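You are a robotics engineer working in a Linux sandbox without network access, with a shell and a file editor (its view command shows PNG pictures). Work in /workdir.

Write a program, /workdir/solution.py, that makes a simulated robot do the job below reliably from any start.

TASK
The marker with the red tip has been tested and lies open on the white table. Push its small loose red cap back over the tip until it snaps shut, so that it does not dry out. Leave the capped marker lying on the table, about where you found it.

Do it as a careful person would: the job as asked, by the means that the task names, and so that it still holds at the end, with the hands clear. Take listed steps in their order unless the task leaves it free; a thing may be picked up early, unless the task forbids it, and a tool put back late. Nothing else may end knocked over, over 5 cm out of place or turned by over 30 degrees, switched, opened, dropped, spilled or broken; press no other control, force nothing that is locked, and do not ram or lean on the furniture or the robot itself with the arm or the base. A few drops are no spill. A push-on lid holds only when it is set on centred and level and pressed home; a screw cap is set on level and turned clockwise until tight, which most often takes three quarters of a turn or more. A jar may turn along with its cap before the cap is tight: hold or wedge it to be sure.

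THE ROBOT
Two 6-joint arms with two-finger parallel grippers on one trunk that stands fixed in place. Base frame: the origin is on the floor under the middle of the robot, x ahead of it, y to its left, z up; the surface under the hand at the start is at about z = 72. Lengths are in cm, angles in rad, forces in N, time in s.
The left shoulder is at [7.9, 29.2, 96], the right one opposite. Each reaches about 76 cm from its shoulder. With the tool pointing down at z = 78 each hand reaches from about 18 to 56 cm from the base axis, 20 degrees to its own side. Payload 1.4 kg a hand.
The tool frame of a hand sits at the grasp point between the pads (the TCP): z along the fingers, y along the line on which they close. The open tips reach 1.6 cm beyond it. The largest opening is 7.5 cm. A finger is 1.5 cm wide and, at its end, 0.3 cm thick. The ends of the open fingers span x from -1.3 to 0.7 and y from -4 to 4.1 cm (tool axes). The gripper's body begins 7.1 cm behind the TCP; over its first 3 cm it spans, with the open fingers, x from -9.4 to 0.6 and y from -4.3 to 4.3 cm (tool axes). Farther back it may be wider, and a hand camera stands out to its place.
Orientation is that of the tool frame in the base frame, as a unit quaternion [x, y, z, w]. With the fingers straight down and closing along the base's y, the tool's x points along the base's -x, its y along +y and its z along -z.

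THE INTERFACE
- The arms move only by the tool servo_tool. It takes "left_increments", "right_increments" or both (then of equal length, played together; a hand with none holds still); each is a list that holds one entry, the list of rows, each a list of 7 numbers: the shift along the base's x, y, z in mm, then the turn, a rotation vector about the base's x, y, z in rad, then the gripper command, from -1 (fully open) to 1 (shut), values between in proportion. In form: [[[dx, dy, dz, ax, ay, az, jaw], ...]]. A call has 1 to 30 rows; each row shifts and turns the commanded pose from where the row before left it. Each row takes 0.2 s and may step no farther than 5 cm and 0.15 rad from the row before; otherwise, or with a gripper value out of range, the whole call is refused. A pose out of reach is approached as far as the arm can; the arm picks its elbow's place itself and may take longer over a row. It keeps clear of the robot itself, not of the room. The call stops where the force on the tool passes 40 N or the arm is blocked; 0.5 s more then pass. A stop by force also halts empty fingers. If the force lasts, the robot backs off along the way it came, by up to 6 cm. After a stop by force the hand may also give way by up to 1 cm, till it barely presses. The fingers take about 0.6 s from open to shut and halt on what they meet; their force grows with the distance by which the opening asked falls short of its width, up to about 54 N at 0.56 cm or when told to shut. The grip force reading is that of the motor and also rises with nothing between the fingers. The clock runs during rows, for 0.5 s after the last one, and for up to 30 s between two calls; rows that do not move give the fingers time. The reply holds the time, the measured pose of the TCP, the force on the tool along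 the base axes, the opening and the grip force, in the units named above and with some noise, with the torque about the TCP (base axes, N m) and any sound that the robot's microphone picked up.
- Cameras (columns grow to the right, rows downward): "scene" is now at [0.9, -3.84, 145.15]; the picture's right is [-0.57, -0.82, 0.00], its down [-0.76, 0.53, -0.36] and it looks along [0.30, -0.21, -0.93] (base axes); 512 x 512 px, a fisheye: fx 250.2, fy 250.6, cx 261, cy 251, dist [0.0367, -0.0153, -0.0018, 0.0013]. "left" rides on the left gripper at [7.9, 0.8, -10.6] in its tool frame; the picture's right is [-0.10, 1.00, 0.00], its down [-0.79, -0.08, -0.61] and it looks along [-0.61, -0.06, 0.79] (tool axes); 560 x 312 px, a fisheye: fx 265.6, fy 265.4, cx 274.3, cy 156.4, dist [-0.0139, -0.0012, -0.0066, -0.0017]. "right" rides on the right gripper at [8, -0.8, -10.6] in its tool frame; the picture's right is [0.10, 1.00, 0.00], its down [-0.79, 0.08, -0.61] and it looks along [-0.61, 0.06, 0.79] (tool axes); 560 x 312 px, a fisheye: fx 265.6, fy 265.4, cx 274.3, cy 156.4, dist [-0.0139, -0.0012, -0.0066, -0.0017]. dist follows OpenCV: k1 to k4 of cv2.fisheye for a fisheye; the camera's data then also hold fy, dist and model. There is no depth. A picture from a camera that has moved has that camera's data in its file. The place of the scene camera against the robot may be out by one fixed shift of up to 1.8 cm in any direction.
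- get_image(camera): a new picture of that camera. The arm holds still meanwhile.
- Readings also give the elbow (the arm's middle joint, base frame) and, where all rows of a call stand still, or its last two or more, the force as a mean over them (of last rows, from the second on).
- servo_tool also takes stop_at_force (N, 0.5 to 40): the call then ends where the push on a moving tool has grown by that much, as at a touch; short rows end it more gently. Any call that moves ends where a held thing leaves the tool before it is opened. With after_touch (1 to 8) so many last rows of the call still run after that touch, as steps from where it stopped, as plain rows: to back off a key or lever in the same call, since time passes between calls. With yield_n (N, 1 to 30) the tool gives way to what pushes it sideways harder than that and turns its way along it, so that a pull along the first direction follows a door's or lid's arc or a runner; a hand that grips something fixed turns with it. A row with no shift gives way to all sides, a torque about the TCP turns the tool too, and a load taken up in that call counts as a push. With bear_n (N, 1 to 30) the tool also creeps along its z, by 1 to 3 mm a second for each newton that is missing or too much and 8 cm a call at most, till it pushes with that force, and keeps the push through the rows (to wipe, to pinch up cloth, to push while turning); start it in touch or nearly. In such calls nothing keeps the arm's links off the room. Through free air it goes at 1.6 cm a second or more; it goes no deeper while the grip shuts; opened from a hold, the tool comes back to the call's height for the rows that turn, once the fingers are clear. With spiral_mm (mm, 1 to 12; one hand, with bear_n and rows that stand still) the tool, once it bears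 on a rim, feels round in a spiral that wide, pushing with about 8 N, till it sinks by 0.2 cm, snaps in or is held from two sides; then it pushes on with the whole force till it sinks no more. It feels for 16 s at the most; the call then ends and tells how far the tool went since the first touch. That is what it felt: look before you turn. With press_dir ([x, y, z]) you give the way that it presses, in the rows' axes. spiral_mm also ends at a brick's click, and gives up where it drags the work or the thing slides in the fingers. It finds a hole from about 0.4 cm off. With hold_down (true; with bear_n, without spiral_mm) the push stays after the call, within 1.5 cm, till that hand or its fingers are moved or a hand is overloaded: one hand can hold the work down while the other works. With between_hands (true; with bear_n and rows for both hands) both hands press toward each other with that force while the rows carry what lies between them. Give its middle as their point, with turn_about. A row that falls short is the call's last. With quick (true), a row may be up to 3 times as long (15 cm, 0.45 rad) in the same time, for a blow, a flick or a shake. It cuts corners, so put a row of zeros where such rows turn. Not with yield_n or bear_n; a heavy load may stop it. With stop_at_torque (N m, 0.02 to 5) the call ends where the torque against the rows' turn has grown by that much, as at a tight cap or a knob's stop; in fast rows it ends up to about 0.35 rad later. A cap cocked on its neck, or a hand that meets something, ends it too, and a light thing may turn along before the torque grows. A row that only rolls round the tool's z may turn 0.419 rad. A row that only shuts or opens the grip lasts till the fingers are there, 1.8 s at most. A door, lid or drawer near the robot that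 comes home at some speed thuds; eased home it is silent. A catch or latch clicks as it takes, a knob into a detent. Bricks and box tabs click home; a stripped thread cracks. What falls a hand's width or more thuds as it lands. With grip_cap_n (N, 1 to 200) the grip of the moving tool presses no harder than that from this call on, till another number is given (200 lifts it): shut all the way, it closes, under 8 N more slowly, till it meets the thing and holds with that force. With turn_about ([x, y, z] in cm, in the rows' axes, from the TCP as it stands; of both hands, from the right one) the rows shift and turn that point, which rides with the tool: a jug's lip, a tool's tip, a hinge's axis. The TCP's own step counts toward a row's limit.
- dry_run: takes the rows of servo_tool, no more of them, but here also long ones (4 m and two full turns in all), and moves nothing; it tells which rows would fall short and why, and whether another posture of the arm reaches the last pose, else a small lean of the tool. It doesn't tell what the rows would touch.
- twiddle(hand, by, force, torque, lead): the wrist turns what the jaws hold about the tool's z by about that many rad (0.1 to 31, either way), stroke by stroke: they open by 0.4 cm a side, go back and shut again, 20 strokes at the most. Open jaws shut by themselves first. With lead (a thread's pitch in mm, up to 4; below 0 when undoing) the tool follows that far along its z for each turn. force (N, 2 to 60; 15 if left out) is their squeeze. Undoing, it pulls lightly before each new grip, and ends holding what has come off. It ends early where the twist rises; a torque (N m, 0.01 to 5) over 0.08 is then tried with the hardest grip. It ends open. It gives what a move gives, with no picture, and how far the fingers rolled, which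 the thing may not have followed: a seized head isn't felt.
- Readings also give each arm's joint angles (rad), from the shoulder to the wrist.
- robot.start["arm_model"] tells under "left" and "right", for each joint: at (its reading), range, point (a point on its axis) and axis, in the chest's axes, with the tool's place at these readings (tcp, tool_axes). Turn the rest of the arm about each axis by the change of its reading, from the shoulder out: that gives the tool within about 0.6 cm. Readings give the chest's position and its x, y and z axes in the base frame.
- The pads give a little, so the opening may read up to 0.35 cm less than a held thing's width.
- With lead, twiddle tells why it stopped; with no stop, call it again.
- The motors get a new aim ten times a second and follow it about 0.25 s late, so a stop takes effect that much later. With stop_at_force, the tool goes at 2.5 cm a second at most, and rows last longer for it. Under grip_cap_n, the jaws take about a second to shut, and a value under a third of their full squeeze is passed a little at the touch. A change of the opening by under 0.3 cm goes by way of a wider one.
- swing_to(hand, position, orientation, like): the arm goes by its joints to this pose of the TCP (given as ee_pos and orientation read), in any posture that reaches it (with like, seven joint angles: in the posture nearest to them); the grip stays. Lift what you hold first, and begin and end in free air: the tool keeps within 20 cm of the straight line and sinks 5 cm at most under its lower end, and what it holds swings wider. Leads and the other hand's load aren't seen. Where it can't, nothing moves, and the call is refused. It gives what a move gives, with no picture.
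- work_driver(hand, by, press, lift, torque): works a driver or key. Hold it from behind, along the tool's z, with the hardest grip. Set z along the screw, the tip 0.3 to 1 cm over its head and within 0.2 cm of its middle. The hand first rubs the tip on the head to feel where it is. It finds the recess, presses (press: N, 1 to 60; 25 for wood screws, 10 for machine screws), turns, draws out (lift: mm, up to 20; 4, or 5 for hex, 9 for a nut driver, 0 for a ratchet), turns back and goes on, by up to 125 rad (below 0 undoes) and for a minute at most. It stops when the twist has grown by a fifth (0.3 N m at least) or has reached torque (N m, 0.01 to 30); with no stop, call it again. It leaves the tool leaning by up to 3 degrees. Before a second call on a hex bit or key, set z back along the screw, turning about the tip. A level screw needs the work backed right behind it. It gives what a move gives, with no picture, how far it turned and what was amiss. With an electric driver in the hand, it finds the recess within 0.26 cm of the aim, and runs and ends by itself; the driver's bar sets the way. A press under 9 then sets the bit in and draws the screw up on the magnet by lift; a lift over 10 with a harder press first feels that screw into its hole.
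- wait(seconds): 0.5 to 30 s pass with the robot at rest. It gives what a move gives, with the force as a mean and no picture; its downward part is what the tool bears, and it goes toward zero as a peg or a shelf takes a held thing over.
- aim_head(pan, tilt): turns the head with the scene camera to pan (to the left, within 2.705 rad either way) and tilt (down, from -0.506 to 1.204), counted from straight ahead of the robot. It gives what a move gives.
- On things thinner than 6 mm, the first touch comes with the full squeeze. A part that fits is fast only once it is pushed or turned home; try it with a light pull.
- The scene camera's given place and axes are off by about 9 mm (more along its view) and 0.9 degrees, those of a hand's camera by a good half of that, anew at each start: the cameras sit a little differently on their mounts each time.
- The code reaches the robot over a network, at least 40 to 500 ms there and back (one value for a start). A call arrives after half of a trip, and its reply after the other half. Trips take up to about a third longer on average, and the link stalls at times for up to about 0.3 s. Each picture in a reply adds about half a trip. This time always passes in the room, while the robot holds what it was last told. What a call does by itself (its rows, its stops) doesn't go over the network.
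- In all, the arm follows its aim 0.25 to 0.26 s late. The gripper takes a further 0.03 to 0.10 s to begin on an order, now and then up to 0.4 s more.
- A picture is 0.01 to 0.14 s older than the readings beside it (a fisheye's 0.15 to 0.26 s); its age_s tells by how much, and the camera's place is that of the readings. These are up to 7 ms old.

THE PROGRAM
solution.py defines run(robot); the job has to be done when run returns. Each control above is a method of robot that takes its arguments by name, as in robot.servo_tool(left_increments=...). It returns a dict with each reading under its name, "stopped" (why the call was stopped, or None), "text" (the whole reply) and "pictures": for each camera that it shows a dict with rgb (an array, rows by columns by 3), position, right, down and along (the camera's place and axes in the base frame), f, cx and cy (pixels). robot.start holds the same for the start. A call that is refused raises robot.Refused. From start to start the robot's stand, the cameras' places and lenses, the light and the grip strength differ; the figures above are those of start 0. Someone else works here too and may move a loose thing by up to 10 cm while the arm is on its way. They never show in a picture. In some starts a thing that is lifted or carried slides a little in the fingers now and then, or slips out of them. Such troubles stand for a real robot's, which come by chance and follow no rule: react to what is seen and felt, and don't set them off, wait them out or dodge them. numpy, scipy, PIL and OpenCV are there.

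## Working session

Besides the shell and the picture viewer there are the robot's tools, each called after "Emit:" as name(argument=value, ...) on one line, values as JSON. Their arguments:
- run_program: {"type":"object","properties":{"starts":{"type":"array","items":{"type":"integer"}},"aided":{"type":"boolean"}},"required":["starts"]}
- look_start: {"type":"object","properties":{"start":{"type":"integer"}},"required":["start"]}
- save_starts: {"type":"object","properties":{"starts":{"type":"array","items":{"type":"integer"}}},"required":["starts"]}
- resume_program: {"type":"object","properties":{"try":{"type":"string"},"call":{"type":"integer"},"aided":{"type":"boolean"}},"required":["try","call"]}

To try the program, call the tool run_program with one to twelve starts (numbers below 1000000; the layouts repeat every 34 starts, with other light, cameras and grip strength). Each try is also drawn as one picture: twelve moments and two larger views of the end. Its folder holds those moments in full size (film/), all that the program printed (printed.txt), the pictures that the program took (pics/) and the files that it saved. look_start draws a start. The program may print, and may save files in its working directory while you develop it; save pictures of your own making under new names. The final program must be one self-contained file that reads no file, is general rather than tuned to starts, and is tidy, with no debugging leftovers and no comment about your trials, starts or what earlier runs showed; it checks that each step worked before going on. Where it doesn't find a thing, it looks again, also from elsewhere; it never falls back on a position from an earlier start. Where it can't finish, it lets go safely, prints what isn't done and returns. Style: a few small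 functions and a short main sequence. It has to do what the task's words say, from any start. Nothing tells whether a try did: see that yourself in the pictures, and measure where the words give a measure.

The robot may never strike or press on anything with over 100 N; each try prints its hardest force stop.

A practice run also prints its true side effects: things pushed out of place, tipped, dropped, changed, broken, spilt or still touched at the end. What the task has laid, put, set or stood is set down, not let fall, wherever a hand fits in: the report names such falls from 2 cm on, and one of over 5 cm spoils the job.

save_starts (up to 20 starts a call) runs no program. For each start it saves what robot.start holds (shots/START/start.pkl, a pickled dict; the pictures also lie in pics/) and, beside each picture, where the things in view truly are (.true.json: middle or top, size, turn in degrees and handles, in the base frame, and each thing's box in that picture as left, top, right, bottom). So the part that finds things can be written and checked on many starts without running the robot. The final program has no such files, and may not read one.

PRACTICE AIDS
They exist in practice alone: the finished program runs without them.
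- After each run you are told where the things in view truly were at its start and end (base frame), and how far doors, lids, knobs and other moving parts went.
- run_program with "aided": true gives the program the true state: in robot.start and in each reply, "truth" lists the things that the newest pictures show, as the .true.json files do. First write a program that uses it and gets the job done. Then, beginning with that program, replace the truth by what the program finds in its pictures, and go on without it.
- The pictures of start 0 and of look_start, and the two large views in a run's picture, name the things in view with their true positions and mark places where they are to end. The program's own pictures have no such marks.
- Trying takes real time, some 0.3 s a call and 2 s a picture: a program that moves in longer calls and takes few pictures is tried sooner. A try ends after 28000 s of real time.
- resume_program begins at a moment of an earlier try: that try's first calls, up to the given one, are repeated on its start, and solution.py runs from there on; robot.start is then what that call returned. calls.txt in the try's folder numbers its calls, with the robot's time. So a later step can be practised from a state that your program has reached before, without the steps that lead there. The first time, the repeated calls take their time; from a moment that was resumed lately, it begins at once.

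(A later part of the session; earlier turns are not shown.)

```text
d [ 0.27 -0.75 -1.04] um [-0.27  0.87  0.41]
41 align left [('m', [39.5, -9.9, 77.7], -163.0, 66), ('c', [36.9, -1.7, 81.2], -12.0, 66)]
42 align right [('m', [39.5, -9.9, 77.7], -163.0, 66), ('c', [36.9, -1.7, 81.2], -12.0, 66)]
d [ 0.17 -0.06  0.28] um [-0.27  0.87  0.41]
44 align left [('m', [39.5, -9.9, 77.7], -163.0, 66), ('c', [37.1, -1.8, 81.4], -12.0, 66)]
45 align right [('m', [39.5, -9.9, 77.7], -163.0, 66), ('c', [37.1, -1.8, 81.4], -12.0, 66)]
d [-0.03  0.04  0.08] um [-0.27  0.87  0.41]
50 entered right [('m', [39.5, -9.8, 77.7], -163.0, 66), ('c', [37.6, -3.3, 80.7], -12.0, 66)]
  push 5.707264917810977 2.6184400812924298 -0.7463904891838631
  push 5.11039261147606 3.232627239811952 -0.2888825299166164
  push 4.572668399864875 3.3298720125276464 0.44876016306437855
      ['heard: snap']
  push 4.37885953486853 5.510494950838074 -0.377464192287177
SNAP 3
55 pushed right [('m', [39.7, -10.0, 77.5], -163.0, 66), ('c', [38.2, -5.2, 79.8], -12.0, 66)]
56 pushed left [('m', [39.7, -10.0, 77.5], -163.0, 66), ('c', [38.2, -5.2, 79.8], -12.0, 66)]
  grip left 3.72 0.0
  left to [37.03  1.33 82.4 ] err [-0.33  0.26 -0.47  0.44  1.11  0.29] F [1.9, -2.1, -5.2] w 3.72 50.5
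60 free right [('m', [39.6, -10.0, 77.6], -163.0, 66), ('c', [38.0, -5.1, 79.8], -10.0, 66)]
  left to [30. 18. 88.] err [ 0.06 -0.08  0.48 -0.91  0.23 -0.  ] F [-3.8, 3.1, -1.1] w 3.72 53.3
  right to [29.52 -9.84 77.61] err [-0.12  0.1   0.09  0.23  0.23  0.23] F [3.2, 2.0, -2.7] w 1.43 56.8
  right to [29.52 -9.84 74.11] err [ 0.45  0.33  0.71  0.68 -1.14  0.23] F [-0.4, -0.3, 1.6] w 1.43 58.2
  grip right 4.12 0.1
  right to [28.52 -9.84 81.6 ] err [-0.31 -0.31 -0.88 -0.91  0.8   0.11] F [3.0, 0.8, -3.5] w 4.12 63.4
68 done right [('m', [31.9, -9.9, 72.8], -86.0, 90), ('c', [26.4, -10.3, 72.9], 94.0, 90)]

start 9: the program ran to its end; ended at 69 s after 75 calls; force stops 0; side effects: none; picture: runs/010_start9/film.png
truly, at the start (base frame, cm): marker middle [36.4, -10.0, 72.8], turned -90.0 degrees; marker cap middle [43.0, 4.0, 73.7], turned -90.0 degrees; ruler middle [43.8, 24.0, 72.1], turned -88.0 degrees; refill pot cap middle [45.5, -27.5, 77.2], turned -2.0 degrees; ink refill pot middle [45.5, -27.5, 74.8], turned -2.0 degrees; refill pot cap middle [46.0, -35.5, 77.2], turned -16.0 degrees; ink refill pot middle [46.0, -35.5, 74.8], turned -16.0 degrees; refill pot cap middle [45.0, -43.5, 77.2], turned -32.0 degrees; ink refill pot middle [45.0, -43.5, 74.8], turned -32.0 degrees
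truly, at the end (base frame, cm): marker middle [37.0, -10.4, 72.8], turned -91.0 degrees; marker cap middle [24.2, -10.2, 72.8], turned 86.0 degrees; refill pot cap middle [45.5, -27.5, 77.2], turned -2.0 degrees; ink refill pot middle [45.5, -27.5, 74.8], turned -2.0 degrees; ruler middle [43.8, 24.0, 72.1], turned -88.0 degrees; refill pot cap middle [46.0, -35.5, 77.2], turned -16.0 degrees; ink refill pot middle [46.0, -35.5, 74.8], turned -16.0 degrees; refill pot cap middle [45.0, -43.5, 77.2], turned -32.0 degrees; ink refill pot middle [45.0, -43.5, 74.8], turned -32.0 degrees; marker cap middle [42.8, 51.8, 73.2], turned 178.0 degrees; marker cap middle [49.1, 51.8, 73.2], turned 2.0 degrees; paper strip middle [68.1, 22.6, 72.4], its own corners [[53.2, 27.2, 72.0], [53.3, 17.9, 73.8], [83.0, 18.2, 73.3], [82.9, 27.6, 72.0]], 100% lying open; marker middle [45.8, 56.7, 73.1], turned -2.0 degrees; marker middle [42.8, 57.3, 73.1], turned 178.0 degrees
 0.15 -0.07] F [0.9, 0.2, -2.5] w 1.54 34.0
38 align left [('m', [39.6, -10.2, 77.3], -171.0, 67), ('c', [37.9, -0.1, 80.8], -17.0, 62)]
39 align right [('m', [39.6, -10.2, 77.3], -171.0, 67), ('c', [37.9, -0.1, 80.8], -17.0, 62)]
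d [ 0.22 -1.74  0.27] um [-0.14  0.91  0.39]
41 align left [('m', [39.6, -10.1, 77.3], -171.0, 67), ('c', [38.2, -1.9, 81.2], -17.0, 62)]
42 align right [('m', [39.6, -10.1, 77.3], -171.0, 67), ('c', [38.2, -1.9, 81.2], -17.0, 62)]
d [-0.08  0.16 -0.13] um [-0.14  0.91  0.39]
44 align left [('m', [39.6, -10.1, 77.3], -171.0, 67), ('c', [38.2, -1.9, 81.2], -17.0, 62)]
45 align right [('m', [39.6, -10.1, 77.3], -171.0, 67), ('c', [38.2, -1.9, 81.2], -17.0, 62)]
d [-0.08  0.16 -0.13] um [-0.14  0.91  0.39]
47 align left [('m', [39.6, -10.1, 77.3], -171.0, 67), ('c', [38.2, -1.9, 81.0], -17.0, 62)]
48 align right [('m', [39.6, -10.1, 77.3], -171.0, 67), ('c', [38.2, -1.9, 81.0], -17.0, 62)]
d [-0.08  0.16  0.07] um [-0.14  0.91  0.39]
53 entered right [('m', [39.8, -10.8, 77.0], -171.0, 69), ('c', [38.6, -3.2, 80.2], -16.0, 62)]
  push 6.620727373096662 8.359015475568226 -2.0142321042084546
  push 6.569845457750027 7.599620403716083 -3.3816165055407645
  push 6.481069810468548 8.010332247710897 -4.896671644884405
  push 6.440018044080265 10.340275831280653 -5.648182460336514
  push 6.3482864014546925 11.812977292166261 -7.038350944438646
  push 6.288725416240504 11.982800925563366 -7.617932025140915
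  push 6.190695159546074 12.79204244418812 -7.370330894538126
  push 6.131297064632677 14.326492630839823 -8.36915982236022
62 pushed right [('m', [41.0, -14.2, 75.6], -172.0, 77), ('c', [39.9, -6.4, 78.0], -16.0, 61)]
63 pushed left [('m', [41.0, -14.2, 75.6], -172.0, 77), ('c', [39.9, -6.4, 78.0], -16.0, 61)]
  grip left 3.75 0.1
  left to [36.72 -1.4  82.22] err [-0.13 -0.44 -0.33 -0.08  0.79 -0.5 ] F [1.5, -1.0, -3.6] w 3.75 55.8
67 free right [('m', [39.5, -10.1, 77.0], -171.0, 67), ('c', [38.2, -3.3, 79.1], 2.0, 87)]
  left to [30. 18. 88.] err [-0.21 -0.2   0.71 -1.48 -0.   -0.34] F [-2.2, 0.4, -1.0] w 3.75 58.4
  right to [34.53 -9.95 77.66] err [-0.08 -0.02  0.06  0.11 -0.    0.  ] F [3.5, 1.7, -1.3] w 1.43 62.0
  right to [34.53 -9.95 74.16] err [ 0.42  0.34  0.73  0.45 -1.14  0.23] F [-2.2, -0.8, 2.3] w 1.43 63.4
  grip right 4.1 0.1
  right to [33.53 -9.95 81.65] err [-0.63  0.13 -1.03  0.23  0.8   0.23] F [0.9, -0.5, -2.3] w 4.13 68.7
75 done right [('m', [37.0, -10.4, 72.8], -91.0, 90), ('c', [24.2, -10.2, 72.8], 86.0, 91)]

start 10: the program ran to its end; ended at 78 s after 72 calls; force stops 0; side effects: none; picture: runs/010_start10/film.png
truly, at the start (base frame, cm): marker middle [36.4, -15.0, 72.8], turned -90.0 degrees; marker cap middle [43.0, -1.0, 73.7], turned -90.0 degrees; refill pot cap middle [45.5, -32.5, 77.2], turned -2.0 degrees; ruler middle [43.8, 19.0, 72.1], turned -88.0 degrees; ink refill pot middle [45.5, -32.5, 74.8], turned -2.0 degrees; refill pot cap middle [46.0, -40.5, 77.2], turned -16.0 degrees; ink refill pot middle [46.0, -40.5, 74.8], turned -16.0 degrees; refill pot cap middle [45.0, -48.5, 77.2], turned -32.0 degrees; ink refill pot middle [45.0, -48.5, 74.8], turned -32.0 degrees; paper strip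 middle [68.1, 17.6, 72.4], its own corners [[53.2, 22.2, 72.0], [53.3, 12.9, 73.8], [83.0, 13.2, 73.3], [82.9, 22.6, 72.0]], 100% lying open
truly, at the end (base frame, cm): marker middle [36.8, -15.6, 72.8], turned -92.0 degrees; marker cap middle [31.3, -15.4, 72.9], turned 87.0 degrees; refill pot cap middle [45.5, -32.5, 77.2], turned -2.0 degrees; ruler middle [43.8, 19.0, 72.1], turned -88.0 degrees; ink refill pot middle [45.5, -32.5, 74.8], turned -2.0 degrees; refill pot cap middle [46.0, -40.5, 77.2], turned -16.0 degrees; ink refill pot middle [46.0, -40.5, 74.8], turned -16.0 degrees; refill pot cap middle [45.0, -48.5, 77.2], turned -32.0 degrees; marker cap middle [42.8, 46.8, 73.2], turned 178.0 degrees; ink refill pot middle [45.0, -48.5, 74.8], turned -32.0 degrees; marker cap middle [49.1, 46.8, 73.2], turned 2.0 degrees; marker middle [45.8, 51.7, 73.1], turned -2.0 degrees; marker middle [42.8, 52.3, 73.1], turned 178.0 degrees; paper strip middle [68.1, 17.6, 72.4], its own corners [[53.2, 22.2, 72.0], [53.3, 12.9, 73.8], [83.0, 13.2, 73.3], [82.9, 22.6, 72.0]], 100% lying open; tray of untested markers middle [47.5, 52.0, 72.7], turned -90.0 degrees; marker middle [49.1, 52.3, 73.1], turned 2.0 degrees
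to [39.14 -8.27 79.2 ] err [ 0.07 -0.02 -0.05  0.14 -0.16 -0.31] F [0.4, 0.4, 0.5] w 1.43 37.8
  left to [36.87  0.2  82.41] err [-0.05 -0.01 -0.01 -0.19  0.12 -0.25] F [-2.4, 2.0, 2.7] w 1.52 39.8
37 align left [('m', [39.7, -10.2, 78.0], -163.0, 65), ('c', [36.6, -1.0, 82.5], -12.0, 67)]
38 align right [('m', [39.7, -10.2, 78.0], -163.0, 65), ('c', [36.6, -1.0, 82.5], -12.0, 67)]
d [ 0.68 -1.1  -0.62] um [-0.26  0.87  0.42]
40 align left [('m', [39.7, -10.2, 78.0], -163.0, 65), ('c', [37.2, -2.2, 82.1], -12.0, 67)]
41 align right [('m', [39.7, -10.2, 78.0], -163.0, 65), ('c', [37.2, -2.2, 82.1], -12.0, 67)]
d [ 0.08  0.1  -0.22] um [-0.26  0.87  0.42]
43 align left [('m', [39.7, -10.2, 78.0], -163.0, 65), ('c', [37.1, -2.1, 81.5], -12.0, 67)]
44 align right [('m', [39.7, -10.2, 78.0], -163.0, 65), ('c', [37.1, -2.1, 81.5], -12.0, 67)]
d [ 0.18 -0.    0.38] um [-0.26  0.87  0.42]
46 align left [('m', [39.7, -10.2, 78.0], -163.0, 65), ('c', [37.2, -2.2, 81.5], -12.0, 67)]
47 align right [('m', [39.7, -10.2, 78.0], -163.0, 65), ('c', [37.2, -2.2, 81.5], -12.0, 67)]
d [0.08 0.1  0.38] um [-0.26  0.87  0.42]
53 entered right [('m', [39.7, -10.2, 78.0], -163.0, 65), ('c', [38.0, -3.5, 80.9], -12.0, 66)]
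  push 6.096065641967781 4.031864988764966 -0.7299873314541683
  push 6.058747700301234 5.906416361860166 -1.5952206574900096
  push 5.997648954275832 7.073923448202922 -3.05788769321032
  push 5.91606328912741 7.961424910203088 -4.064260535570629
      ['heard: snap']
  push 4.070004358697036 5.672228431708093 -0.3252789755321751
SNAP 4
59 pushed right [('m', [40.0, -10.8, 77.7], -163.0, 67), ('c', [38.9, -5.9, 79.9], -11.0, 67)]
60 pushed left [('m', [40.0, -10.8, 77.7], -163.0, 67), ('c', [38.9, -5.9, 79.9], -11.0, 67)]
  grip left 3.73 0.0
  left to [37.32  1.03 82.11] err [-0.36  0.02 -0.61  0.61  1.12 -0.25] F [1.9, -2.7, -2.9] w 3.73 63.5
64 free right [('m', [39.8, -10.4, 77.9], -163.0, 65), ('c', [38.7, -5.5, 80.2], -14.0, 65)]
  left to [30. 18. 88.] err [-0.21 -0.02  0.39 -0.8   0.34 -0.  ] F [-5.7, 2.3, -0.8] w 3.73 66.5
  right to [ 34.45 -15.46  77.53] err [-0.08 -0.01 -0.03 -0.23 -0.    0.  ] F [2.2, 0.9, -0.7] w 1.43 70.5
  right to [ 34.45 -15.46  74.03] err [ 0.35  0.23  0.75  0.46 -1.14  0.12] F [1.1, -0.4, 2.6] w 1.43 72.0
  grip right 4.12 0.0
  right to [ 33.45 -15.46  81.53] err [-0.55 -0.31 -1.02 -0.57  1.03  0.45] F [0.0, -0.9, -2.5] w 4.12 77.6
72 done right [('m', [36.8, -15.6, 72.8], -92.0, 90), ('c', [31.3, -15.4, 72.9], 87.0, 90)]

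start 11: the program ran to its end; ended at 92 s after 75 calls; force stops 0; side effects: none; picture: runs/010_start11/film.png
truly, at the start (base frame, cm): marker middle [41.4, -10.0, 72.8], turned -90.0 degrees; marker cap middle [48.0, 4.0, 73.7], turned -90.0 degrees; refill pot cap middle [50.5, -27.5, 77.2], turned -2.0 degrees; ruler middle [48.8, 24.0, 72.1], turned -88.0 degrees; ink refill pot middle [50.5, -27.5, 74.8], turned -2.0 degrees; refill pot cap middle [51.0, -35.5, 77.2], turned -16.0 degrees; ink refill pot middle [51.0, -35.5, 74.8], turned -16.0 degrees; refill pot cap middle [50.0, -43.5, 77.2], turned -32.0 degrees; ink refill pot middle [50.0, -43.5, 74.8], turned -32.0 degrees
truly, at the end (base frame, cm): marker middle [41.9, -9.2, 72.8], turned -85.0 degrees; marker cap middle [43.3, -12.7, 72.8], turned 28.0 degrees; refill pot cap middle [50.5, -27.5, 77.2], turned -2.0 degrees; ink refill pot middle [50.5, -27.5, 74.8], turned -2.0 degrees; ruler middle [48.8, 24.0, 72.1], turned -88.0 degrees; refill pot cap middle [51.0, -35.5, 77.2], turned -16.0 degrees; ink refill pot middle [51.0, -35.5, 74.8], turned -16.0 degrees; refill pot cap middle [50.0, -43.5, 77.2], turned -32.0 degrees; ink refill pot middle [50.0, -43.5, 74.8], turned -32.0 degrees; marker cap middle [47.8, 51.8, 73.2], turned 178.0 degrees; marker cap middle [54.1, 51.8, 73.2], turned 2.0 degrees
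6  0.04 -0.05 -0.08  0.04] F [1.1, 0.5, -0.2] w 1.56 45.1
37 align left [('m', [39.3, -9.1, 77.3], -163.0, 65), ('c', [38.3, 0.7, 80.9], -16.0, 63)]
38 align right [('m', [39.3, -9.1, 77.3], -163.0, 65), ('c', [38.3, 0.7, 80.9], -16.0, 63)]
d [-1.41 -1.75  0.38] um [-0.26  0.87  0.42]
40 align left [('m', [39.3, -9.1, 77.3], -163.0, 65), ('c', [36.8, -0.8, 80.4], -17.0, 62)]
41 align right [('m', [39.3, -9.1, 77.3], -163.0, 65), ('c', [36.8, -0.8, 80.4], -17.0, 62)]
d [ 0.1  -0.26  0.91] um [-0.26  0.87  0.42]
43 align left [('m', [39.3, -9.1, 77.3], -163.0, 65), ('c', [36.9, -1.2, 81.6], -17.0, 63)]
44 align right [('m', [39.3, -9.1, 77.3], -163.0, 65), ('c', [36.9, -1.2, 81.6], -17.0, 63)]
d [-0.01  0.15 -0.32] um [-0.26  0.87  0.42]
46 align left [('m', [39.3, -9.1, 77.3], -163.0, 65), ('c', [36.9, -1.2, 81.6], -17.0, 63)]
47 align right [('m', [39.3, -9.1, 77.3], -163.0, 65), ('c', [36.9, -1.2, 81.6], -17.0, 63)]
d [-0.01  0.15 -0.32] um [-0.26  0.87  0.42]
53 entered right [('m', [39.5, -9.6, 77.1], -164.0, 66), ('c', [37.6, -2.5, 80.7], -16.0, 63)]
  push 7.033097337043549 6.29100668652534 -1.3244747989913557
  push 6.945353403640844 8.105383215283066 -3.2384060015333453
  push 6.898080305830339 8.015829536396605 -3.4059801851559848
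  push 6.854100989510838 10.183330658534784 -4.186752029367222
  push 6.764210271234975 10.641771844257592 -4.247661878069167
  push 6.69380046677446 14.064859573103115 -6.744544261653366
  push 6.6478890648180835 12.794182886780808 -6.300458151181047
  push 6.5246181803307 13.639357239738668 -7.8762926694340125
62 pushed right [('m', [40.9, -13.0, 75.7], -165.0, 74), ('c', [39.2, -5.6, 78.6], -17.0, 62)]
63 pushed left [('m', [40.9, -13.0, 75.7], -165.0, 74), ('c', [39.2, -5.6, 78.6], -17.0, 62)]
  grip left 3.74 0.0
  left to [35.87 -1.34 82.93] err [-0.19 -0.44 -0.13 -0.08  0.54 -0.22] F [2.2, -2.5, -3.1] w 3.74 76.6
67 free right [('m', [39.2, -9.2, 76.9], -163.0, 66), ('c', [43.3, -12.7, 72.8], 28.0, 91)]
  left to [30. 18. 88.] err [-0.21 -0.05  0.37 -1.14 -0.11 -0.34] F [-0.7, 0.2, -1.1] w 3.74 79.9
  right to [39.52 -9.87 77.68] err [ 0.12 -0.02 -0.19 -0.34  0.    0.11] F [1.2, 1.1, 1.4] w 1.43 83.9
  right to [39.52 -9.87 74.18] err [ 0.36  0.19  0.71  0.45 -1.14  0.23] F [1.2, 0.5, 2.0] w 1.43 85.7
  grip right 4.11 0.1
  right to [38.52 -9.87 81.67] err [-0.57 -0.01 -1.51 -0.34  1.37  0.57] F [4.4, 2.3, -3.0] w 4.13 91.5
75 done right [('m', [41.9, -9.2, 72.8], -85.0, 90), ('c', [43.3, -12.7, 72.8], 28.0, 91)]

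start 12: the program ran to its end; ended at 61 s after 65 calls; force stops 0; side effects: none; picture: runs/010_start12/film.png
truly, at the start (base frame, cm): marker middle [31.4, -10.0, 72.8], turned -90.0 degrees; refill pot cap middle [40.5, -27.5, 77.2], turned -2.0 degrees; ink refill pot middle [40.5, -27.5, 74.8], turned -2.0 degrees; refill pot cap middle [41.0, -35.5, 77.2], turned -16.0 degrees; ink refill pot middle [41.0, -35.5, 74.8], turned -16.0 degrees; marker cap middle [38.0, 4.0, 73.7], turned -90.0 degrees; refill pot cap middle [40.0, -43.5, 77.2], turned -32.0 degrees; ink refill pot middle [40.0, -43.5, 74.8], turned -32.0 degrees; ruler middle [38.8, 24.0, 72.1], turned -88.0 degrees; paper strip middle [63.1, 22.6, 72.4], its own corners [[48.2, 27.2, 72.0], [48.3, 17.9, 73.8], [78.0, 18.2, 73.3], [77.9, 27.6, 72.0]], 100% lying open
truly, at the end (base frame, cm): marker middle [31.8, -9.7, 72.8], turned -87.0 degrees; marker cap middle [26.3, -10.1, 72.9], turned 93.0 degrees; ruler middle [38.8, 24.0, 72.1], turned -88.0 degrees; refill pot cap middle [40.5, -27.5, 77.2], turned -2.0 degrees; ink refill pot middle [40.5, -27.5, 74.8], turned -2.0 degrees; refill pot cap middle [41.0, -35.5, 77.2], turned -16.0 degrees; ink refill pot middle [41.0, -35.5, 74.8], turned -16.0 degrees; refill pot cap middle [40.0, -43.5, 77.2], turned -32.0 degrees; ink refill pot middle [40.0, -43.5, 74.8], turned -32.0 degrees; paper strip middle [63.1, 22.6, 72.4], its own corners [[48.2, 27.2, 72.0], [48.3, 17.9, 73.8], [78.0, 18.2, 73.3], [77.9, 27.6, 72.0]], 100% lying open; marker cap middle [37.8, 51.8, 73.2], turned 178.0 degrees; marker cap middle [44.1, 51.8, 73.2], turned 2.0 degrees; marker middle [40.8, 56.7, 73.1], turned -2.0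 degrees; marker middle [37.8, 57.3, 73.1], turned 178.0 degrees; tray of untested markers middle [42.5, 57.0, 72.7], turned -90.0 degrees
-17.3, 79.2], -163.0, 67), ('c', [38.0, 4.0, 73.7], -90.0, 0)]
  grip left 1.56 59.6
28 cgrip left [('m', [37.8, -17.3, 79.2], -163.0, 67), ('c', [38.5, 4.5, 73.7], -90.0, 1)]
  left to [38.   4.  79.8] err [-0.3   0.31 -0.84  0.94  0.93  0.26] F [-0.2, -1.4, -3.3] w 1.56 25.0
30 clift left [('m', [37.8, -17.3, 79.2], -163.0, 67), ('c', [38.1, 4.8, 77.9], -90.0, 2)]
  left to [36.4   1.95 83.25] err [-0.02 -0.01 -0.1   0.28  0.26  0.49] F [0.6, 0.1, 3.8] w 1.56 28.9
  right to [39.14 -8.27 79.2 ] err [-0.02 -0.04 -0.13  0.01  0.22 -0.22] F [-2.5, -1.0, 2.0] w 1.41 30.9
  left to [36.87  0.2  82.41] err [ 0.21 -0.15  0.14 -0.22 -0.36 -0.11] F [0.1, 1.0, 4.0] w 1.56 32.6
37 align left [('m', [39.4, -9.6, 77.4], -164.0, 66), ('c', [37.8, -0.3, 81.5], -12.0, 64)]
38 align right [('m', [39.4, -9.6, 77.4], -164.0, 66), ('c', [37.8, -0.3, 81.5], -12.0, 64)]
d [-0.71 -1.15 -0.26] um [-0.25  0.88  0.41]
40 align left [('m', [39.4, -9.6, 77.4], -164.0, 66), ('c', [37.0, -1.4, 81.2], -12.0, 63)]
41 align right [('m', [39.4, -9.6, 77.4], -164.0, 66), ('c', [37.0, -1.4, 81.2], -12.0, 63)]
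d [ 0.09 -0.06  0.06] um [-0.25  0.88  0.41]
46 entered right [('m', [39.4, -9.6, 77.4], -164.0, 66), ('c', [37.5, -2.9, 80.5], -13.0, 63)]
  push 6.023335042723784 2.974599923040638 0.8509357412327696
  push 5.376420408206633 2.8570660734415196 1.1543345020408184
  push 4.830233710959394 2.1229506818900443 0.823169353077457
  push 4.600047705132368 4.91352853871945 -0.3048340410044865
      ['heard: snap']
  push 4.42190131318303 6.525224994939924 -1.729893450491271
SNAP 4
52 pushed right [('m', [39.9, -10.2, 77.2], -165.0, 67), ('c', [38.4, -5.3, 79.5], -13.0, 63)]
53 pushed left [('m', [39.9, -10.2, 77.2], -165.0, 67), ('c', [38.4, -5.3, 79.5], -13.0, 63)]
  grip left 3.76 0.0
  left to [36.09  0.38 83.04] err [-0.21  0.21 -0.6   0.84  0.9   0.22] F [1.7, -3.2, -5.9] w 3.76 48.0
57 free right [('m', [39.7, -9.8, 77.3], -165.0, 66), ('c', [38.2, -5.0, 79.5], -10.0, 66)]
  left to [30. 18. 88.] err [-0.15 -0.13  0.49 -1.14 -0.11 -0.11] F [-4.7, 1.4, -1.1] w 3.76 50.7
  right to [29.56 -9.54 77.66] err [ 0.03  0.1   0.04 -0.34  0.11  0.  ] F [3.0, 2.5, -1.9] w 1.41 54.2
  right to [29.56 -9.54 74.16] err [ 0.3   0.16  0.49  0.57 -0.91  0.22] F [-0.4, 0.2, 1.4] w 1.41 55.6
  grip right 4.1 0.1
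  right to [28.56 -9.54 81.66] err [-0.48 -0.64 -0.84 -0.91  0.91  0.24] F [0.6, -0.2, -2.8] w 4.1 60.7
65 done right [('m', [31.8, -9.7, 72.8], -87.0, 90), ('c', [26.3, -10.1, 72.9], 93.0, 90)]

start 13: the program ran to its end; ended at 101 s after 76 calls; force stops 0; side effects: none; picture: runs/010_start13/film.png
truly, at the start (base frame, cm): marker middle [36.4, -10.0, 72.8], turned -90.0 degrees; refill pot cap middle [45.5, -27.5, 77.2], turned -2.0 degrees; ink refill pot middle [45.5, -27.5, 74.8], turned -2.0 degrees; refill pot cap middle [46.0, -35.5, 77.2], turned -16.0 degrees; ink refill pot middle [46.0, -35.5, 74.8], turned -16.0 degrees; refill pot cap middle [45.0, -43.5, 77.2], turned -32.0 degrees; ink refill pot middle [45.0, -43.5, 74.8], turned -32.0 degrees; marker cap middle [43.0, 4.0, 73.7], turned -90.0 degrees; ruler middle [43.8, 24.0, 72.1], turned -88.0 degrees
truly, at the end (base frame, cm): marker middle [36.8, -10.0, 72.8], turned -87.0 degrees; marker cap middle [31.1, -10.2, 72.8], turned 94.0 degrees; refill pot cap middle [45.5, -27.5, 77.2], turned -2.0 degrees; ruler middle [43.8, 24.0, 72.1], turned -88.0 degrees; ink refill pot middle [45.5, -27.5, 74.8], turned -2.0 degrees; refill pot cap middle [46.0, -35.5, 77.2], turned -16.0 degrees; ink refill pot middle [46.0, -35.5, 74.8], turned -16.0 degrees; refill pot cap middle [45.0, -43.5, 77.2], turned -32.0 degrees; ink refill pot middle [45.0, -43.5, 74.8], turned -32.0 degrees; marker cap middle [42.8, 51.8, 73.2], turned 178.0 degrees; marker cap middle [49.1, 51.8, 73.2], turned 2.0 degrees; paper strip middle [68.1, 22.6, 72.4], its own corners [[53.2, 27.2, 72.0], [53.3, 17.9, 73.8], [83.0, 18.2, 73.3], [82.9, 27.6, 72.0]], 100% lying open; marker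 middle [45.8, 56.7, 73.1], turned -2.0 degrees; marker middle [42.8, 57.3, 73.1], turned 178.0 degrees; tray of untested markers middle [47.5, 57.0, 72.7], turned -90.0 degrees
   0.15 -0.14 -0.03 -0.28] F [-0.4, 0.4, 1.7] w 1.56 49.1
38 align left [('m', [39.5, -9.4, 77.3], -166.0, 66), ('c', [38.6, 0.5, 80.7], -14.0, 62)]
39 align right [('m', [39.5, -9.4, 77.3], -166.0, 66), ('c', [38.6, 0.5, 80.7], -14.0, 62)]
d [-1.17 -1.71  0.49] um [-0.22  0.89  0.41]
41 align left [('m', [39.5, -9.4, 77.3], -166.0, 66), ('c', [37.3, -1.0, 80.3], -15.0, 61)]
42 align right [('m', [39.5, -9.4, 77.3], -166.0, 66), ('c', [37.2, -1.0, 80.3], -15.0, 61)]
d [ 0.24 -0.23  0.92] um [-0.22  0.89  0.41]
44 align left [('m', [39.5, -9.4, 77.3], -166.0, 66), ('c', [37.2, -1.3, 81.1], -15.0, 61)]
45 align right [('m', [39.5, -9.4, 77.3], -166.0, 66), ('c', [37.2, -1.3, 81.1], -15.0, 61)]
d [0.24 0.07 0.12] um [-0.22  0.89  0.41]
47 align left [('m', [39.5, -9.3, 77.3], -166.0, 66), ('c', [37.2, -1.2, 81.1], -15.0, 61)]
48 align right [('m', [39.5, -9.3, 77.3], -166.0, 66), ('c', [37.2, -1.2, 81.1], -15.0, 61)]
d [0.24 0.07 0.12] um [-0.22  0.89  0.41]
54 entered right [('m', [39.6, -9.3, 77.3], -166.0, 66), ('c', [37.9, -2.7, 80.4], -15.0, 60)]
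  push 5.67811977951749 6.345549902803848 0.021568960093663166
  push 5.070171697884499 2.7111440448175843 -0.1599001802332538
  push 4.566733587599814 5.078985399956616 -0.5222524009348518
  push 4.436713464869628 5.215135445776151 -0.5325787404469056
  push 4.387949042647649 6.142218363393196 -1.9614165421169276
  push 4.312195601333439 8.554297830425348 -2.8668569353858144
  push 4.263807772237212 10.796150777712194 -3.5533887504884243
  push 4.20617925748213 9.739771661520246 -5.518296175936397
63 pushed right [('m', [40.6, -11.3, 76.5], -167.0, 71), ('c', [39.2, -6.3, 78.5], -15.0, 61)]
64 pushed left [('m', [40.6, -11.3, 76.5], -167.0, 71), ('c', [39.2, -6.3, 78.5], -15.0, 61)]
  grip left 3.74 0.1
  left to [35.89 -1.58 83.13] err [-0.48 -0.2  -0.39  0.46  0.75 -0.34] F [2.3, -3.1, -6.7] w 3.74 84.7
68 free right [('m', [39.8, -9.4, 77.1], -166.0, 67), ('c', [38.3, -4.3, 79.3], -3.0, 73)]
  left to [30. 18. 88.] err [ 0.14  0.06  0.4  -1.25  0.11 -0.34] F [-4.9, 2.4, -0.7] w 3.74 88.2
  right to [34.72 -9.61 77.62] err [ 0.06  0.07  0.01 -0.34  0.   -0.34] F [4.4, 1.9, -1.9] w 1.43 92.5
  right to [34.72 -9.61 74.12] err [ 0.17  0.1   0.72  0.68 -1.26  0.33] F [0.9, 0.3, 1.6] w 1.43 94.2
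  grip right 4.11 0.0
  right to [33.72 -9.61 81.6 ] err [-0.35 -0.12 -1.14 -0.57  0.68  0.46] F [-0.3, -0.8, -3.4] w 4.13 100.3
76 done right [('m', [36.8, -10.0, 72.8], -87.0, 90), ('c', [31.1, -10.2, 72.8], 94.0, 91)]

start 14: the program ran to its end; ended at 82 s after 64 calls; force stops 0; side effects: none; picture: runs/010_start14/film.png
truly, at the start (base frame, cm): marker middle [36.4, -15.0, 72.8], turned -90.0 degrees; refill pot cap middle [45.5, -32.5, 77.2], turned -2.0 degrees; marker cap middle [43.0, -1.0, 73.7], turned -90.0 degrees; refill pot cap middle [46.0, -40.5, 77.2], turned -16.0 degrees; ink refill pot middle [45.5, -32.5, 74.8], turned -2.0 degrees; ruler middle [43.8, 19.0, 72.1], turned -88.0 degrees; ink refill pot middle [46.0, -40.5, 74.8], turned -16.0 degrees; refill pot cap middle [45.0, -48.5, 77.2], turned -32.0 degrees; ink refill pot middle [45.0, -48.5, 74.8], turned -32.0 degrees; paper strip middle [68.1, 17.6, 72.4], its own corners [[53.2, 22.2, 72.0], [53.3, 12.9, 73.8], [83.0, 13.2, 73.3], [82.9, 22.6, 72.0]], 100% lying open
truly, at the end (base frame, cm): marker middle [36.9, -14.8, 72.8], turned -90.0 degrees; marker cap middle [31.4, -14.8, 72.9], turned 89.0 degrees; refill pot cap middle [45.5, -32.5, 77.2], turned -2.0 degrees; ruler middle [43.8, 19.0, 72.1], turned -88.0 degrees; ink refill pot middle [45.5, -32.5, 74.8], turned -2.0 degrees; refill pot cap middle [46.0, -40.5, 77.2], turned -16.0 degrees; ink refill pot middle [46.0, -40.5, 74.8], turned -16.0 degrees; marker cap middle [42.8, 46.8, 73.2], turned 178.0 degrees; refill pot cap middle [45.0, -48.5, 77.2], turned -32.0 degrees; ink refill pot middle [45.0, -48.5, 74.8], turned -32.0 degrees; marker cap middle [49.1, 46.8, 73.2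], turned 2.0 degrees; marker middle [45.8, 51.7, 73.1], turned -2.0 degrees; marker middle [42.8, 52.3, 73.1], turned 178.0 degrees; paper strip middle [68.1, 17.6, 72.4], its own corners [[53.2, 22.2, 72.0], [53.3, 12.9, 73.8], [83.0, 13.2, 73.3], [82.9, 22.6, 72.0]], 100% lying open; tray of untested markers middle [47.5, 52.0, 72.7], turned -90.0 degrees; marker middle [49.1, 52.3, 73.1], turned 2.0 degrees
50.9
26 cgrip left [('m', [37.7, -17.4, 79.2], -165.0, 67), ('c', [42.7, -1.6, 73.7], -92.0, 0)]
  left to [43.  -1.  79.8] err [-0.26  0.2  -1.36  0.55  0.63 -0.13] F [-0.9, 1.9, -3.3] w 1.54 33.1
28 clift left [('m', [37.7, -17.5, 79.2], -165.0, 67), ('c', [42.2, -1.2, 77.3], -92.0, 1)]
  left to [36.4   1.95 83.25] err [-0.09 -0.03 -0.09  0.21  0.18  0.37] F [0.0, -1.6, 2.6] w 1.54 37.9
  right to [39.14 -8.27 79.2 ] err [ 0.21  0.06 -0.02  0.21 -0.07 -0.29] F [-4.0, -1.3, 1.6] w 1.44 40.4
  left to [36.87  0.2  82.41] err [ 0.16 -0.03  0.03 -0.05 -0.08  0.04] F [1.8, 1.2, -1.9] w 1.54 42.6
35 align left [('m', [39.7, -9.5, 77.5], -166.0, 66), ('c', [36.7, -0.9, 83.1], -12.0, 68)]
36 align right [('m', [39.7, -9.5, 77.5], -166.0, 66), ('c', [36.7, -0.9, 83.1], -12.0, 68)]
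d [ 0.91 -0.34 -1.87] um [-0.22  0.89  0.41]
38 align left [('m', [39.7, -9.5, 77.5], -166.0, 66), ('c', [37.5, -1.3, 81.3], -13.0, 68)]
39 align right [('m', [39.7, -9.5, 77.5], -166.0, 66), ('c', [37.5, -1.3, 81.3], -13.0, 68)]
d [ 0.11  0.06 -0.07] um [-0.22  0.89  0.41]
44 entered right [('m', [39.7, -9.5, 77.5], -166.0, 66), ('c', [38.0, -2.9, 80.5], -12.0, 67)]
  push 5.5733306058778425 4.917445289595053 0.9442079311828595
  push 4.915890581457657 3.397932516783019 0.9484320029751311
  push 4.383205732432609 3.368996395719074 0.9630008053430801
  push 4.19153738167643 4.9282849428327555 -0.8036602603651963
  push 4.092529669522116 5.924262848423723 -1.7187673689394054
      ['heard: snap']
  push 3.9289104766020198 6.862606777686001 -2.301393050009141
SNAP 5
51 pushed right [('m', [40.2, -10.5, 77.1], -166.0, 68), ('c', [38.9, -5.5, 79.2], -12.0, 67)]
52 pushed left [('m', [40.2, -10.5, 77.1], -166.0, 68), ('c', [38.9, -5.5, 79.2], -12.0, 67)]
  grip left 3.74 0.1
  left to [37.62  0.83 81.03] err [-0.58 -0.28 -0.52  0.48  1.19 -0.32] F [1.2, -2.3, -6.5] w 3.74 66.6
56 free right [('m', [39.9, -9.9, 77.4], -166.0, 66), ('c', [38.7, -5.0, 79.6], -13.0, 66)]
  left to [30. 18. 88.] err [ 0.11 -0.12  0.55 -1.14 -0.   -0.23] F [-1.8, 1.2, 0.0] w 3.74 69.9
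  right to [ 34.74 -14.61  77.48] err [-0.17  0.07 -0.05  0.12  0.57  0.12] F [3.5, 1.3, -2.1] w 1.44 74.0
  right to [ 34.74 -14.61  73.98] err [ 0.27  0.22  0.53  0.56 -1.37  0.22] F [2.6, -0.2, 0.1] w 1.44 75.6
  grip right 4.13 0.1
  right to [ 33.74 -14.6   81.47] err [-0.47 -0.31 -0.82 -0.79  1.03 -0.11] F [0.8, -0.1, -2.8] w 4.13 81.6
64 done right [('m', [36.9, -14.8, 72.8], -90.0, 90), ('c', [31.4, -14.8, 72.9], 89.0, 90)]
```

```bash
cd /workdir; cat > an7.py <<'E'
import pickle,glob,numpy as np,re
from scipy.spatial.transform import Rotation as Rot
np.set_printoptions(precision=1,suppress=True,linewidth=200)
for d in sorted(glob.glob('runs/009*')+glob.glob('runs/010*'),key=lambda s:int(s.split('start')[1])):
    L=pickle.load(open(d+'/log.pkl','rb'))
    out=[]
    for r in L:
        if 'cam' in r and r['tag'] in('mhover','mgrip','mlift','chover','cgrip','clift','align') :
            k='m' if r['cam']=='right' else 'c'
            if r['tag']=='align' and sum(o.startswith('align') for o in out)>=2: continue
            t=r['T'][k]; s=r['state'];h=r['cam']
            R=Rot.from_quat(s[h+'_orientation']).as_matrix();p=np.array(s[h+'_ee_pos'])
            if r['tag'] in('mhover','chover'): out.append(f"{r['tag']}{t['centre']}");continue
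            out.append(f"{r['tag']}{R.T@(t['centre']-p)} {t['yaw']:.0f} {t['tilt']}")
    print(d[5:],' '.join(out))
E
python3 an7.py; grep -h -v "^ *\(left\|right\) to\|push\|^d \|^[0-9]\|grip\|touch\|SNAP" runs/010*/printed.txt | sort | uniq -c
```

```text
009_start0 mhover[31.4, -10.0, 72.8] mgrip[-1.8 -0.4  0.8] -95 91 mlift[-1.8 -0.4  0.8] -95 91 chover[38.0, 4.0, 73.7] cgrip[ 0.6 -0.6  0.9] -90 5 clift[ 0.7 -0.6  1. ] -90 5 align[ 1.4 -0.8  0.5] -17 63 align[-2.3  0.2  0.4] -166 66
009_start2 mhover[36.4, -15.0, 72.8] mgrip[-2.   0.2  0.8] -89 90 mlift[-2.1  0.3  0.9] -89 89 chover[43.0, -1.0, 73.7] cgrip[0.6 0.2 1. ] -90 0 clift[0.6 0.3 1. ] -90 1 align[0.3 0.2 0.7] -12 65 align[-1.9 -0.1  1. ] -163 63
010_start3 mhover[41.4, -10.0, 72.8] mgrip[-2.1 -0.6  0.8] -91 90 mlift[-2.1 -0.6  0.9] -91 88 chover[48.0, 4.0, 73.7] cgrip[0.5 0.  0.9] -90 1 clift[ 0.6 -0.   1. ] -90 2 align[0.6 0.1 1.2] -19 65 align[-2.7  0.   0.6] -168 67
010_start4 mhover[31.4, -10.0, 72.8] mgrip[-2.  -0.9  0.9] -94 90 mlift[-2.1 -0.9  1. ] -94 90 chover[38.0, 4.0, 73.7] cgrip[0.5 0.5 0.9] -91 2 clift[0.5 0.4 1. ] -91 2 align[-0.2  0.4  1.2] -11 64 align[-2.6  0.1  0.8] 176 68
010_start5 mhover[36.4, -10.0, 72.8] mgrip[-1.7 -0.5  0.9] -91 90 mlift[-1.7 -0.4  1.1] -91 88 chover[43.0, 4.0, 73.7] cgrip[0.7 0.  1. ] -90 1 clift[0.8 0.  1.1] -90 2 align[0.4 0.1 0.5] -17 65 align[-2.1  0.1  1.2] -167 67
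010_start6 mhover[36.4, -15.0, 72.8] mgrip[-2.1  0.5  0.9] -85 90 mlift[-2.1  0.5  1. ] -85 88 chover[43.0, -1.0, 73.7] cgrip[ 0.6 -0.1  0.9] -90 1 clift[ 0.6 -0.2  1. ] -90 2 align[ 0.6 -0.2  0.3] -13 66 align[-1.7 -0.1  1.2] -158 63
010_start7 mhover[41.4, -10.0, 72.8] mgrip[-2.4 -0.8  0.8] -89 90 mlift[-2.4 -0.7  1. ] -89 89 chover[48.0, 4.0, 73.7] cgrip[0.4 0.9 1. ] -92 2 clift[0.5 0.8 1.1] -92 3 align[-0.6  1.3  1.3] -22 62 align[-2.9 -0.1  0.3] -159 65
010_start8 mhover[31.4, -10.0, 72.8] mgrip[-2.  -0.4  0.8] -87 90 mlift[-1.9 -0.3  0.9] -86 89 chover[38.0, 4.0, 73.7] cgrip[ 0.5 -0.2  0.9] -90 0 clift[ 0.6 -0.4  1. ] -90 1 align[ 0.8 -0.3  0.7] -12 67 align[-2.1 -0.1  0.7] -163 66
010_start9 mhover[36.4, -10.0, 72.8] mgrip[-2.  -0.7  0.9] -91 90 mlift[-2.  -0.6  1. ] -91 88 chover[43.0, 4.0, 73.7] cgrip[0.7 0.9 1. ] -92 2 clift[0.7 0.8 1. ] -92 2 align[-0.5  1.1  1.4] -17 62 align[-2.6 -0.1  0.9] -171 67
010_start10 mhover[36.4, -15.0, 72.8] mgrip[-2.  -0.4  0.6] -94 91 mlift[-2.  -0.3  0.7] -94 91 chover[43.0, -1.0, 73.7] cgrip[ 0.4 -0.4  1. ] -90 0 clift[ 0.4 -0.4  1. ] -90 2 align[ 0.8 -0.5  0.7] -12 67 align[-2.3 -0.   0.2] -163 65
010_start11 mhover[41.4, -10.0, 72.8] mgrip[-2.   0.7  0.9] -85 91 mlift[-1.9  0.6  0.9] -85 89 chover[48.0, 4.0, 73.7] cgrip[0.5 1.  1. ] -89 2 clift[0.5 0.9 1. ] -89 2 align[-1.2  1.5  0.9] -16 63 align[-1.5 -0.1  1.4] -163 65
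010_start12 mhover[31.4, -10.0, 72.8] mgrip[-1.8 -0.3  0.9] -86 90 mlift[-1.8 -0.2  1. ] -86 89 chover[38.0, 4.0, 73.7] cgrip[0.3 0.7 0.9] -90 1 clift[0.3 0.6 1. ] -90 2 align[-0.3  0.7  1.1] -12 64 align[-1.9 -0.1  1. ] -164 66
010_start13 mhover[36.4, -10.0, 72.8] mgrip[-1.8 -0.3  0.8] -88 90 mlift[-1.8 -0.2  0.9] -88 88 chover[43.0, 4.0, 73.7] cgrip[0.6 1.3 1. ] -90 1 clift[0.7 1.2 1.1] -90 2 align[-1.3  1.6  1.4] -14 62 align[-1.9 -0.   1.1] -166 66
010_start14 mhover[36.4, -15.0, 72.8] mgrip[-1.8 -0.2  0.7] -91 90 mlift[-1.8 -0.3  0.8] -91 89 chover[43.0, -1.0, 73.7] cgrip[ 0.4 -0.6  1. ] -92 0 clift[ 0.5 -0.7  1. ] -92 1 align[ 0.8 -1.   0.3] -12 68 align[-1.9 -0.   1. ] -166 66
      5       ['heard: snap']
```

```bash
cd /workdir; cat > show.py <<'E'
import sys,pickle,glob,numpy as np,cv2
def load(pat):
    for d in sorted(glob.glob('runs/'+pat),key=lambda s:(int(s.split('start')[1]),s)):
        try: yield d[5:],pickle.load(open(d+'/log.pkl','rb'))
        except FileNotFoundError: pass
def grid(ims,cols,out='/tmp/m.png'):
    H=max(i.shape[0] for i in ims);W=max(i.shape[1] for i in ims)
    ims=[cv2.copyMakeBorder(i,0,H-i.shape[0],0,W-i.shape[1],0) for i in ims]
    while len(ims)%cols: ims.append(ims[0]*0)
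    cv2.imwrite(out,np.vstack([np.hstack(ims[r:r+cols]) for r in range(0,len(ims),cols)]))
def bgr(rgb,box=None,sc=1,txt='',gain=True):
    im=rgb[...,::-1].astype(np.float32)
    if gain: im=im*220/np.percentile(im,95)
    if box: im=im[box[1]:box[3],box[0]:box[2]]
    im=np.ascontiguousarray(np.clip(cv2.resize(im,None,fx=sc,fy=sc,interpolation=cv2.INTER_CUBIC),0,255).astype(np.uint8))
    cv2.putText(im,txt,(3,14),0,0.45,(0,255,255),1); return im
E
python3 - <<'E'
from show import *
ims=[]
for n,L in load('010_start[49]'):
    for r in L:
        if 'cam' in r and r['tag'] in('survey','mhover','mopen','chover','copen'):
            ims.append(bgr(r['pictures'][r['cam']]['rgb'],txt=n+r['tag'],gain=False))
grid(ims,3)
E
```

```text
(no output)
```

View /tmp/m.png

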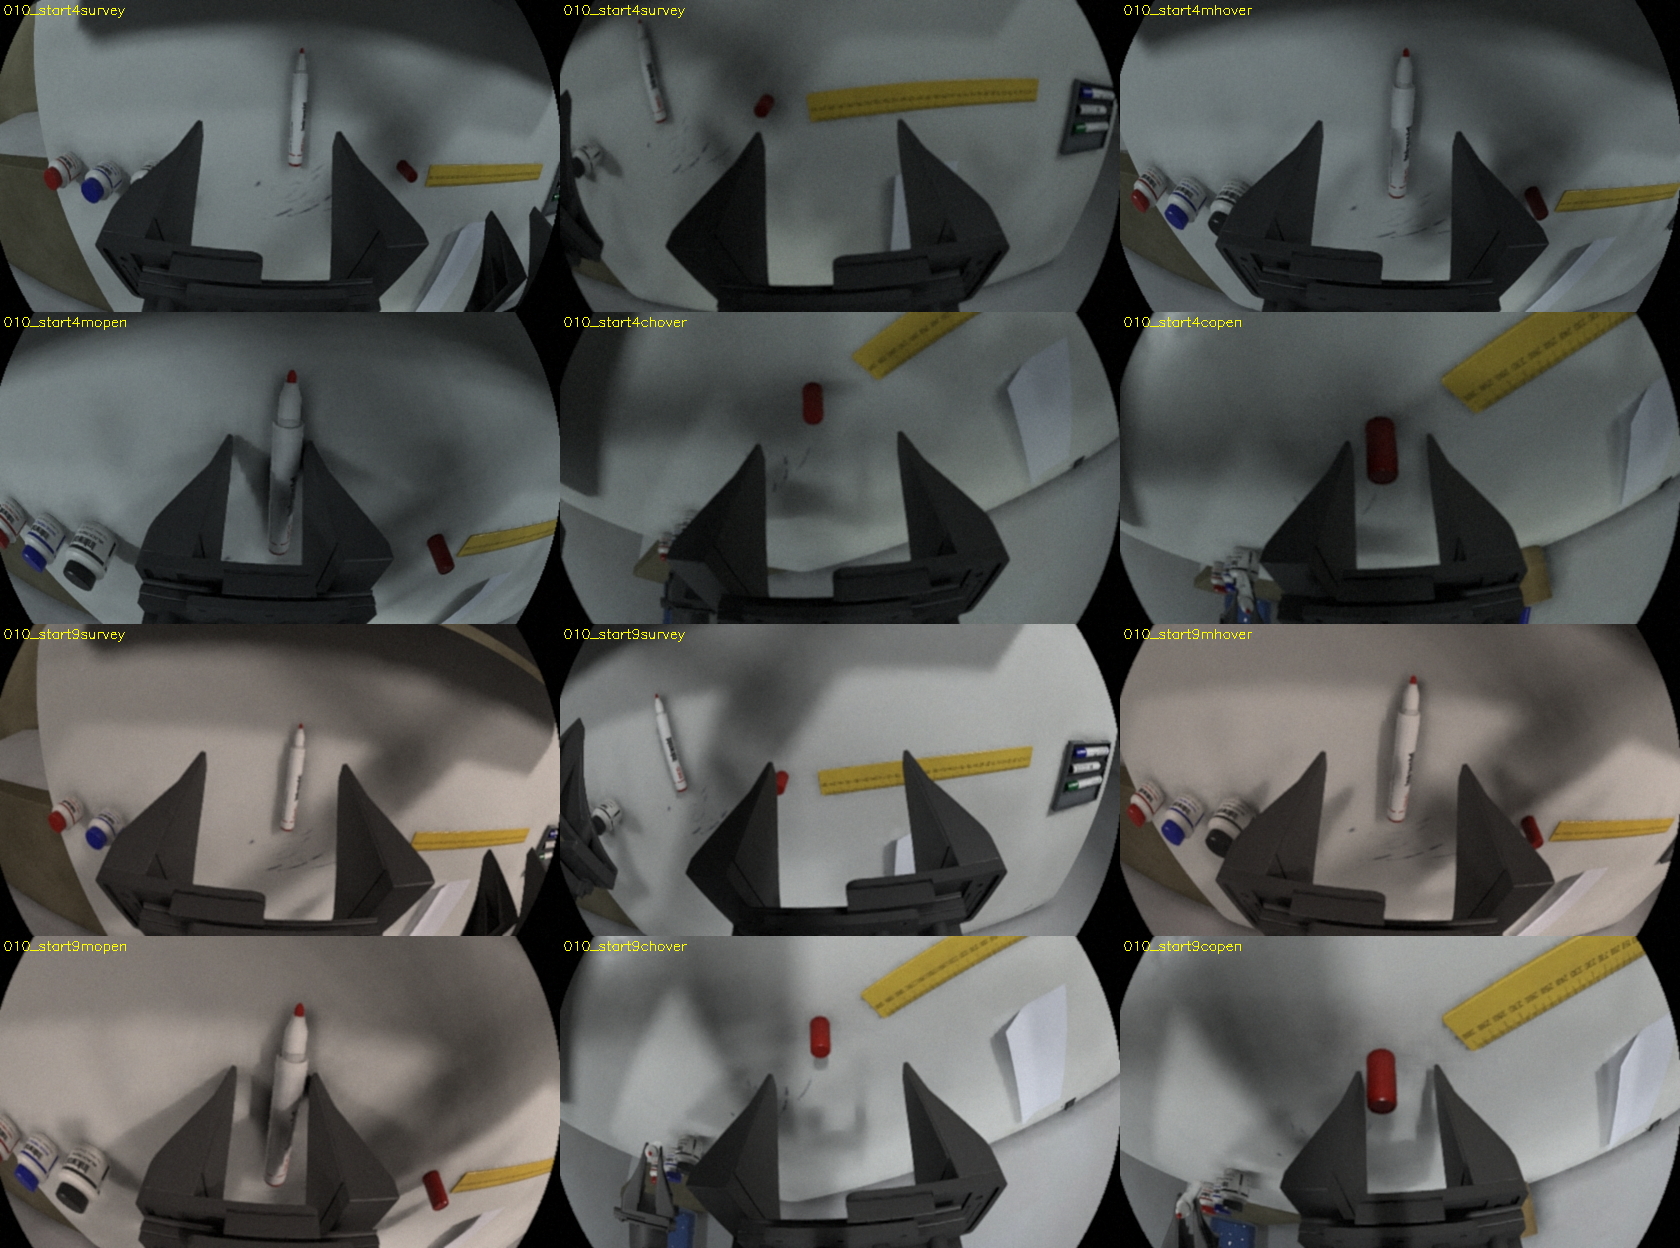

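```bash
cd /workdir; python3 - <<'E'
from show import *
ims=[]
for n,L in load('010_start*'):
    if int(n.split('start')[1]) not in (3,4,5,6,7,8): continue
    P=[r for r in L if r.get('tag')=='align'][-2:]+[r for r in L if r.get('tag') in('pushed','free') and r['cam']=='right']
    for r in P:
        ims.append(bgr(r['pictures'][r['cam']]['rgb'],(230,0,330,170),2.0 if r['tag']!='align' else 2.0,txt=n[4:]+r['tag']+r['cam'][0]))
grid(ims,8)
E
```

```text
(no output)
```

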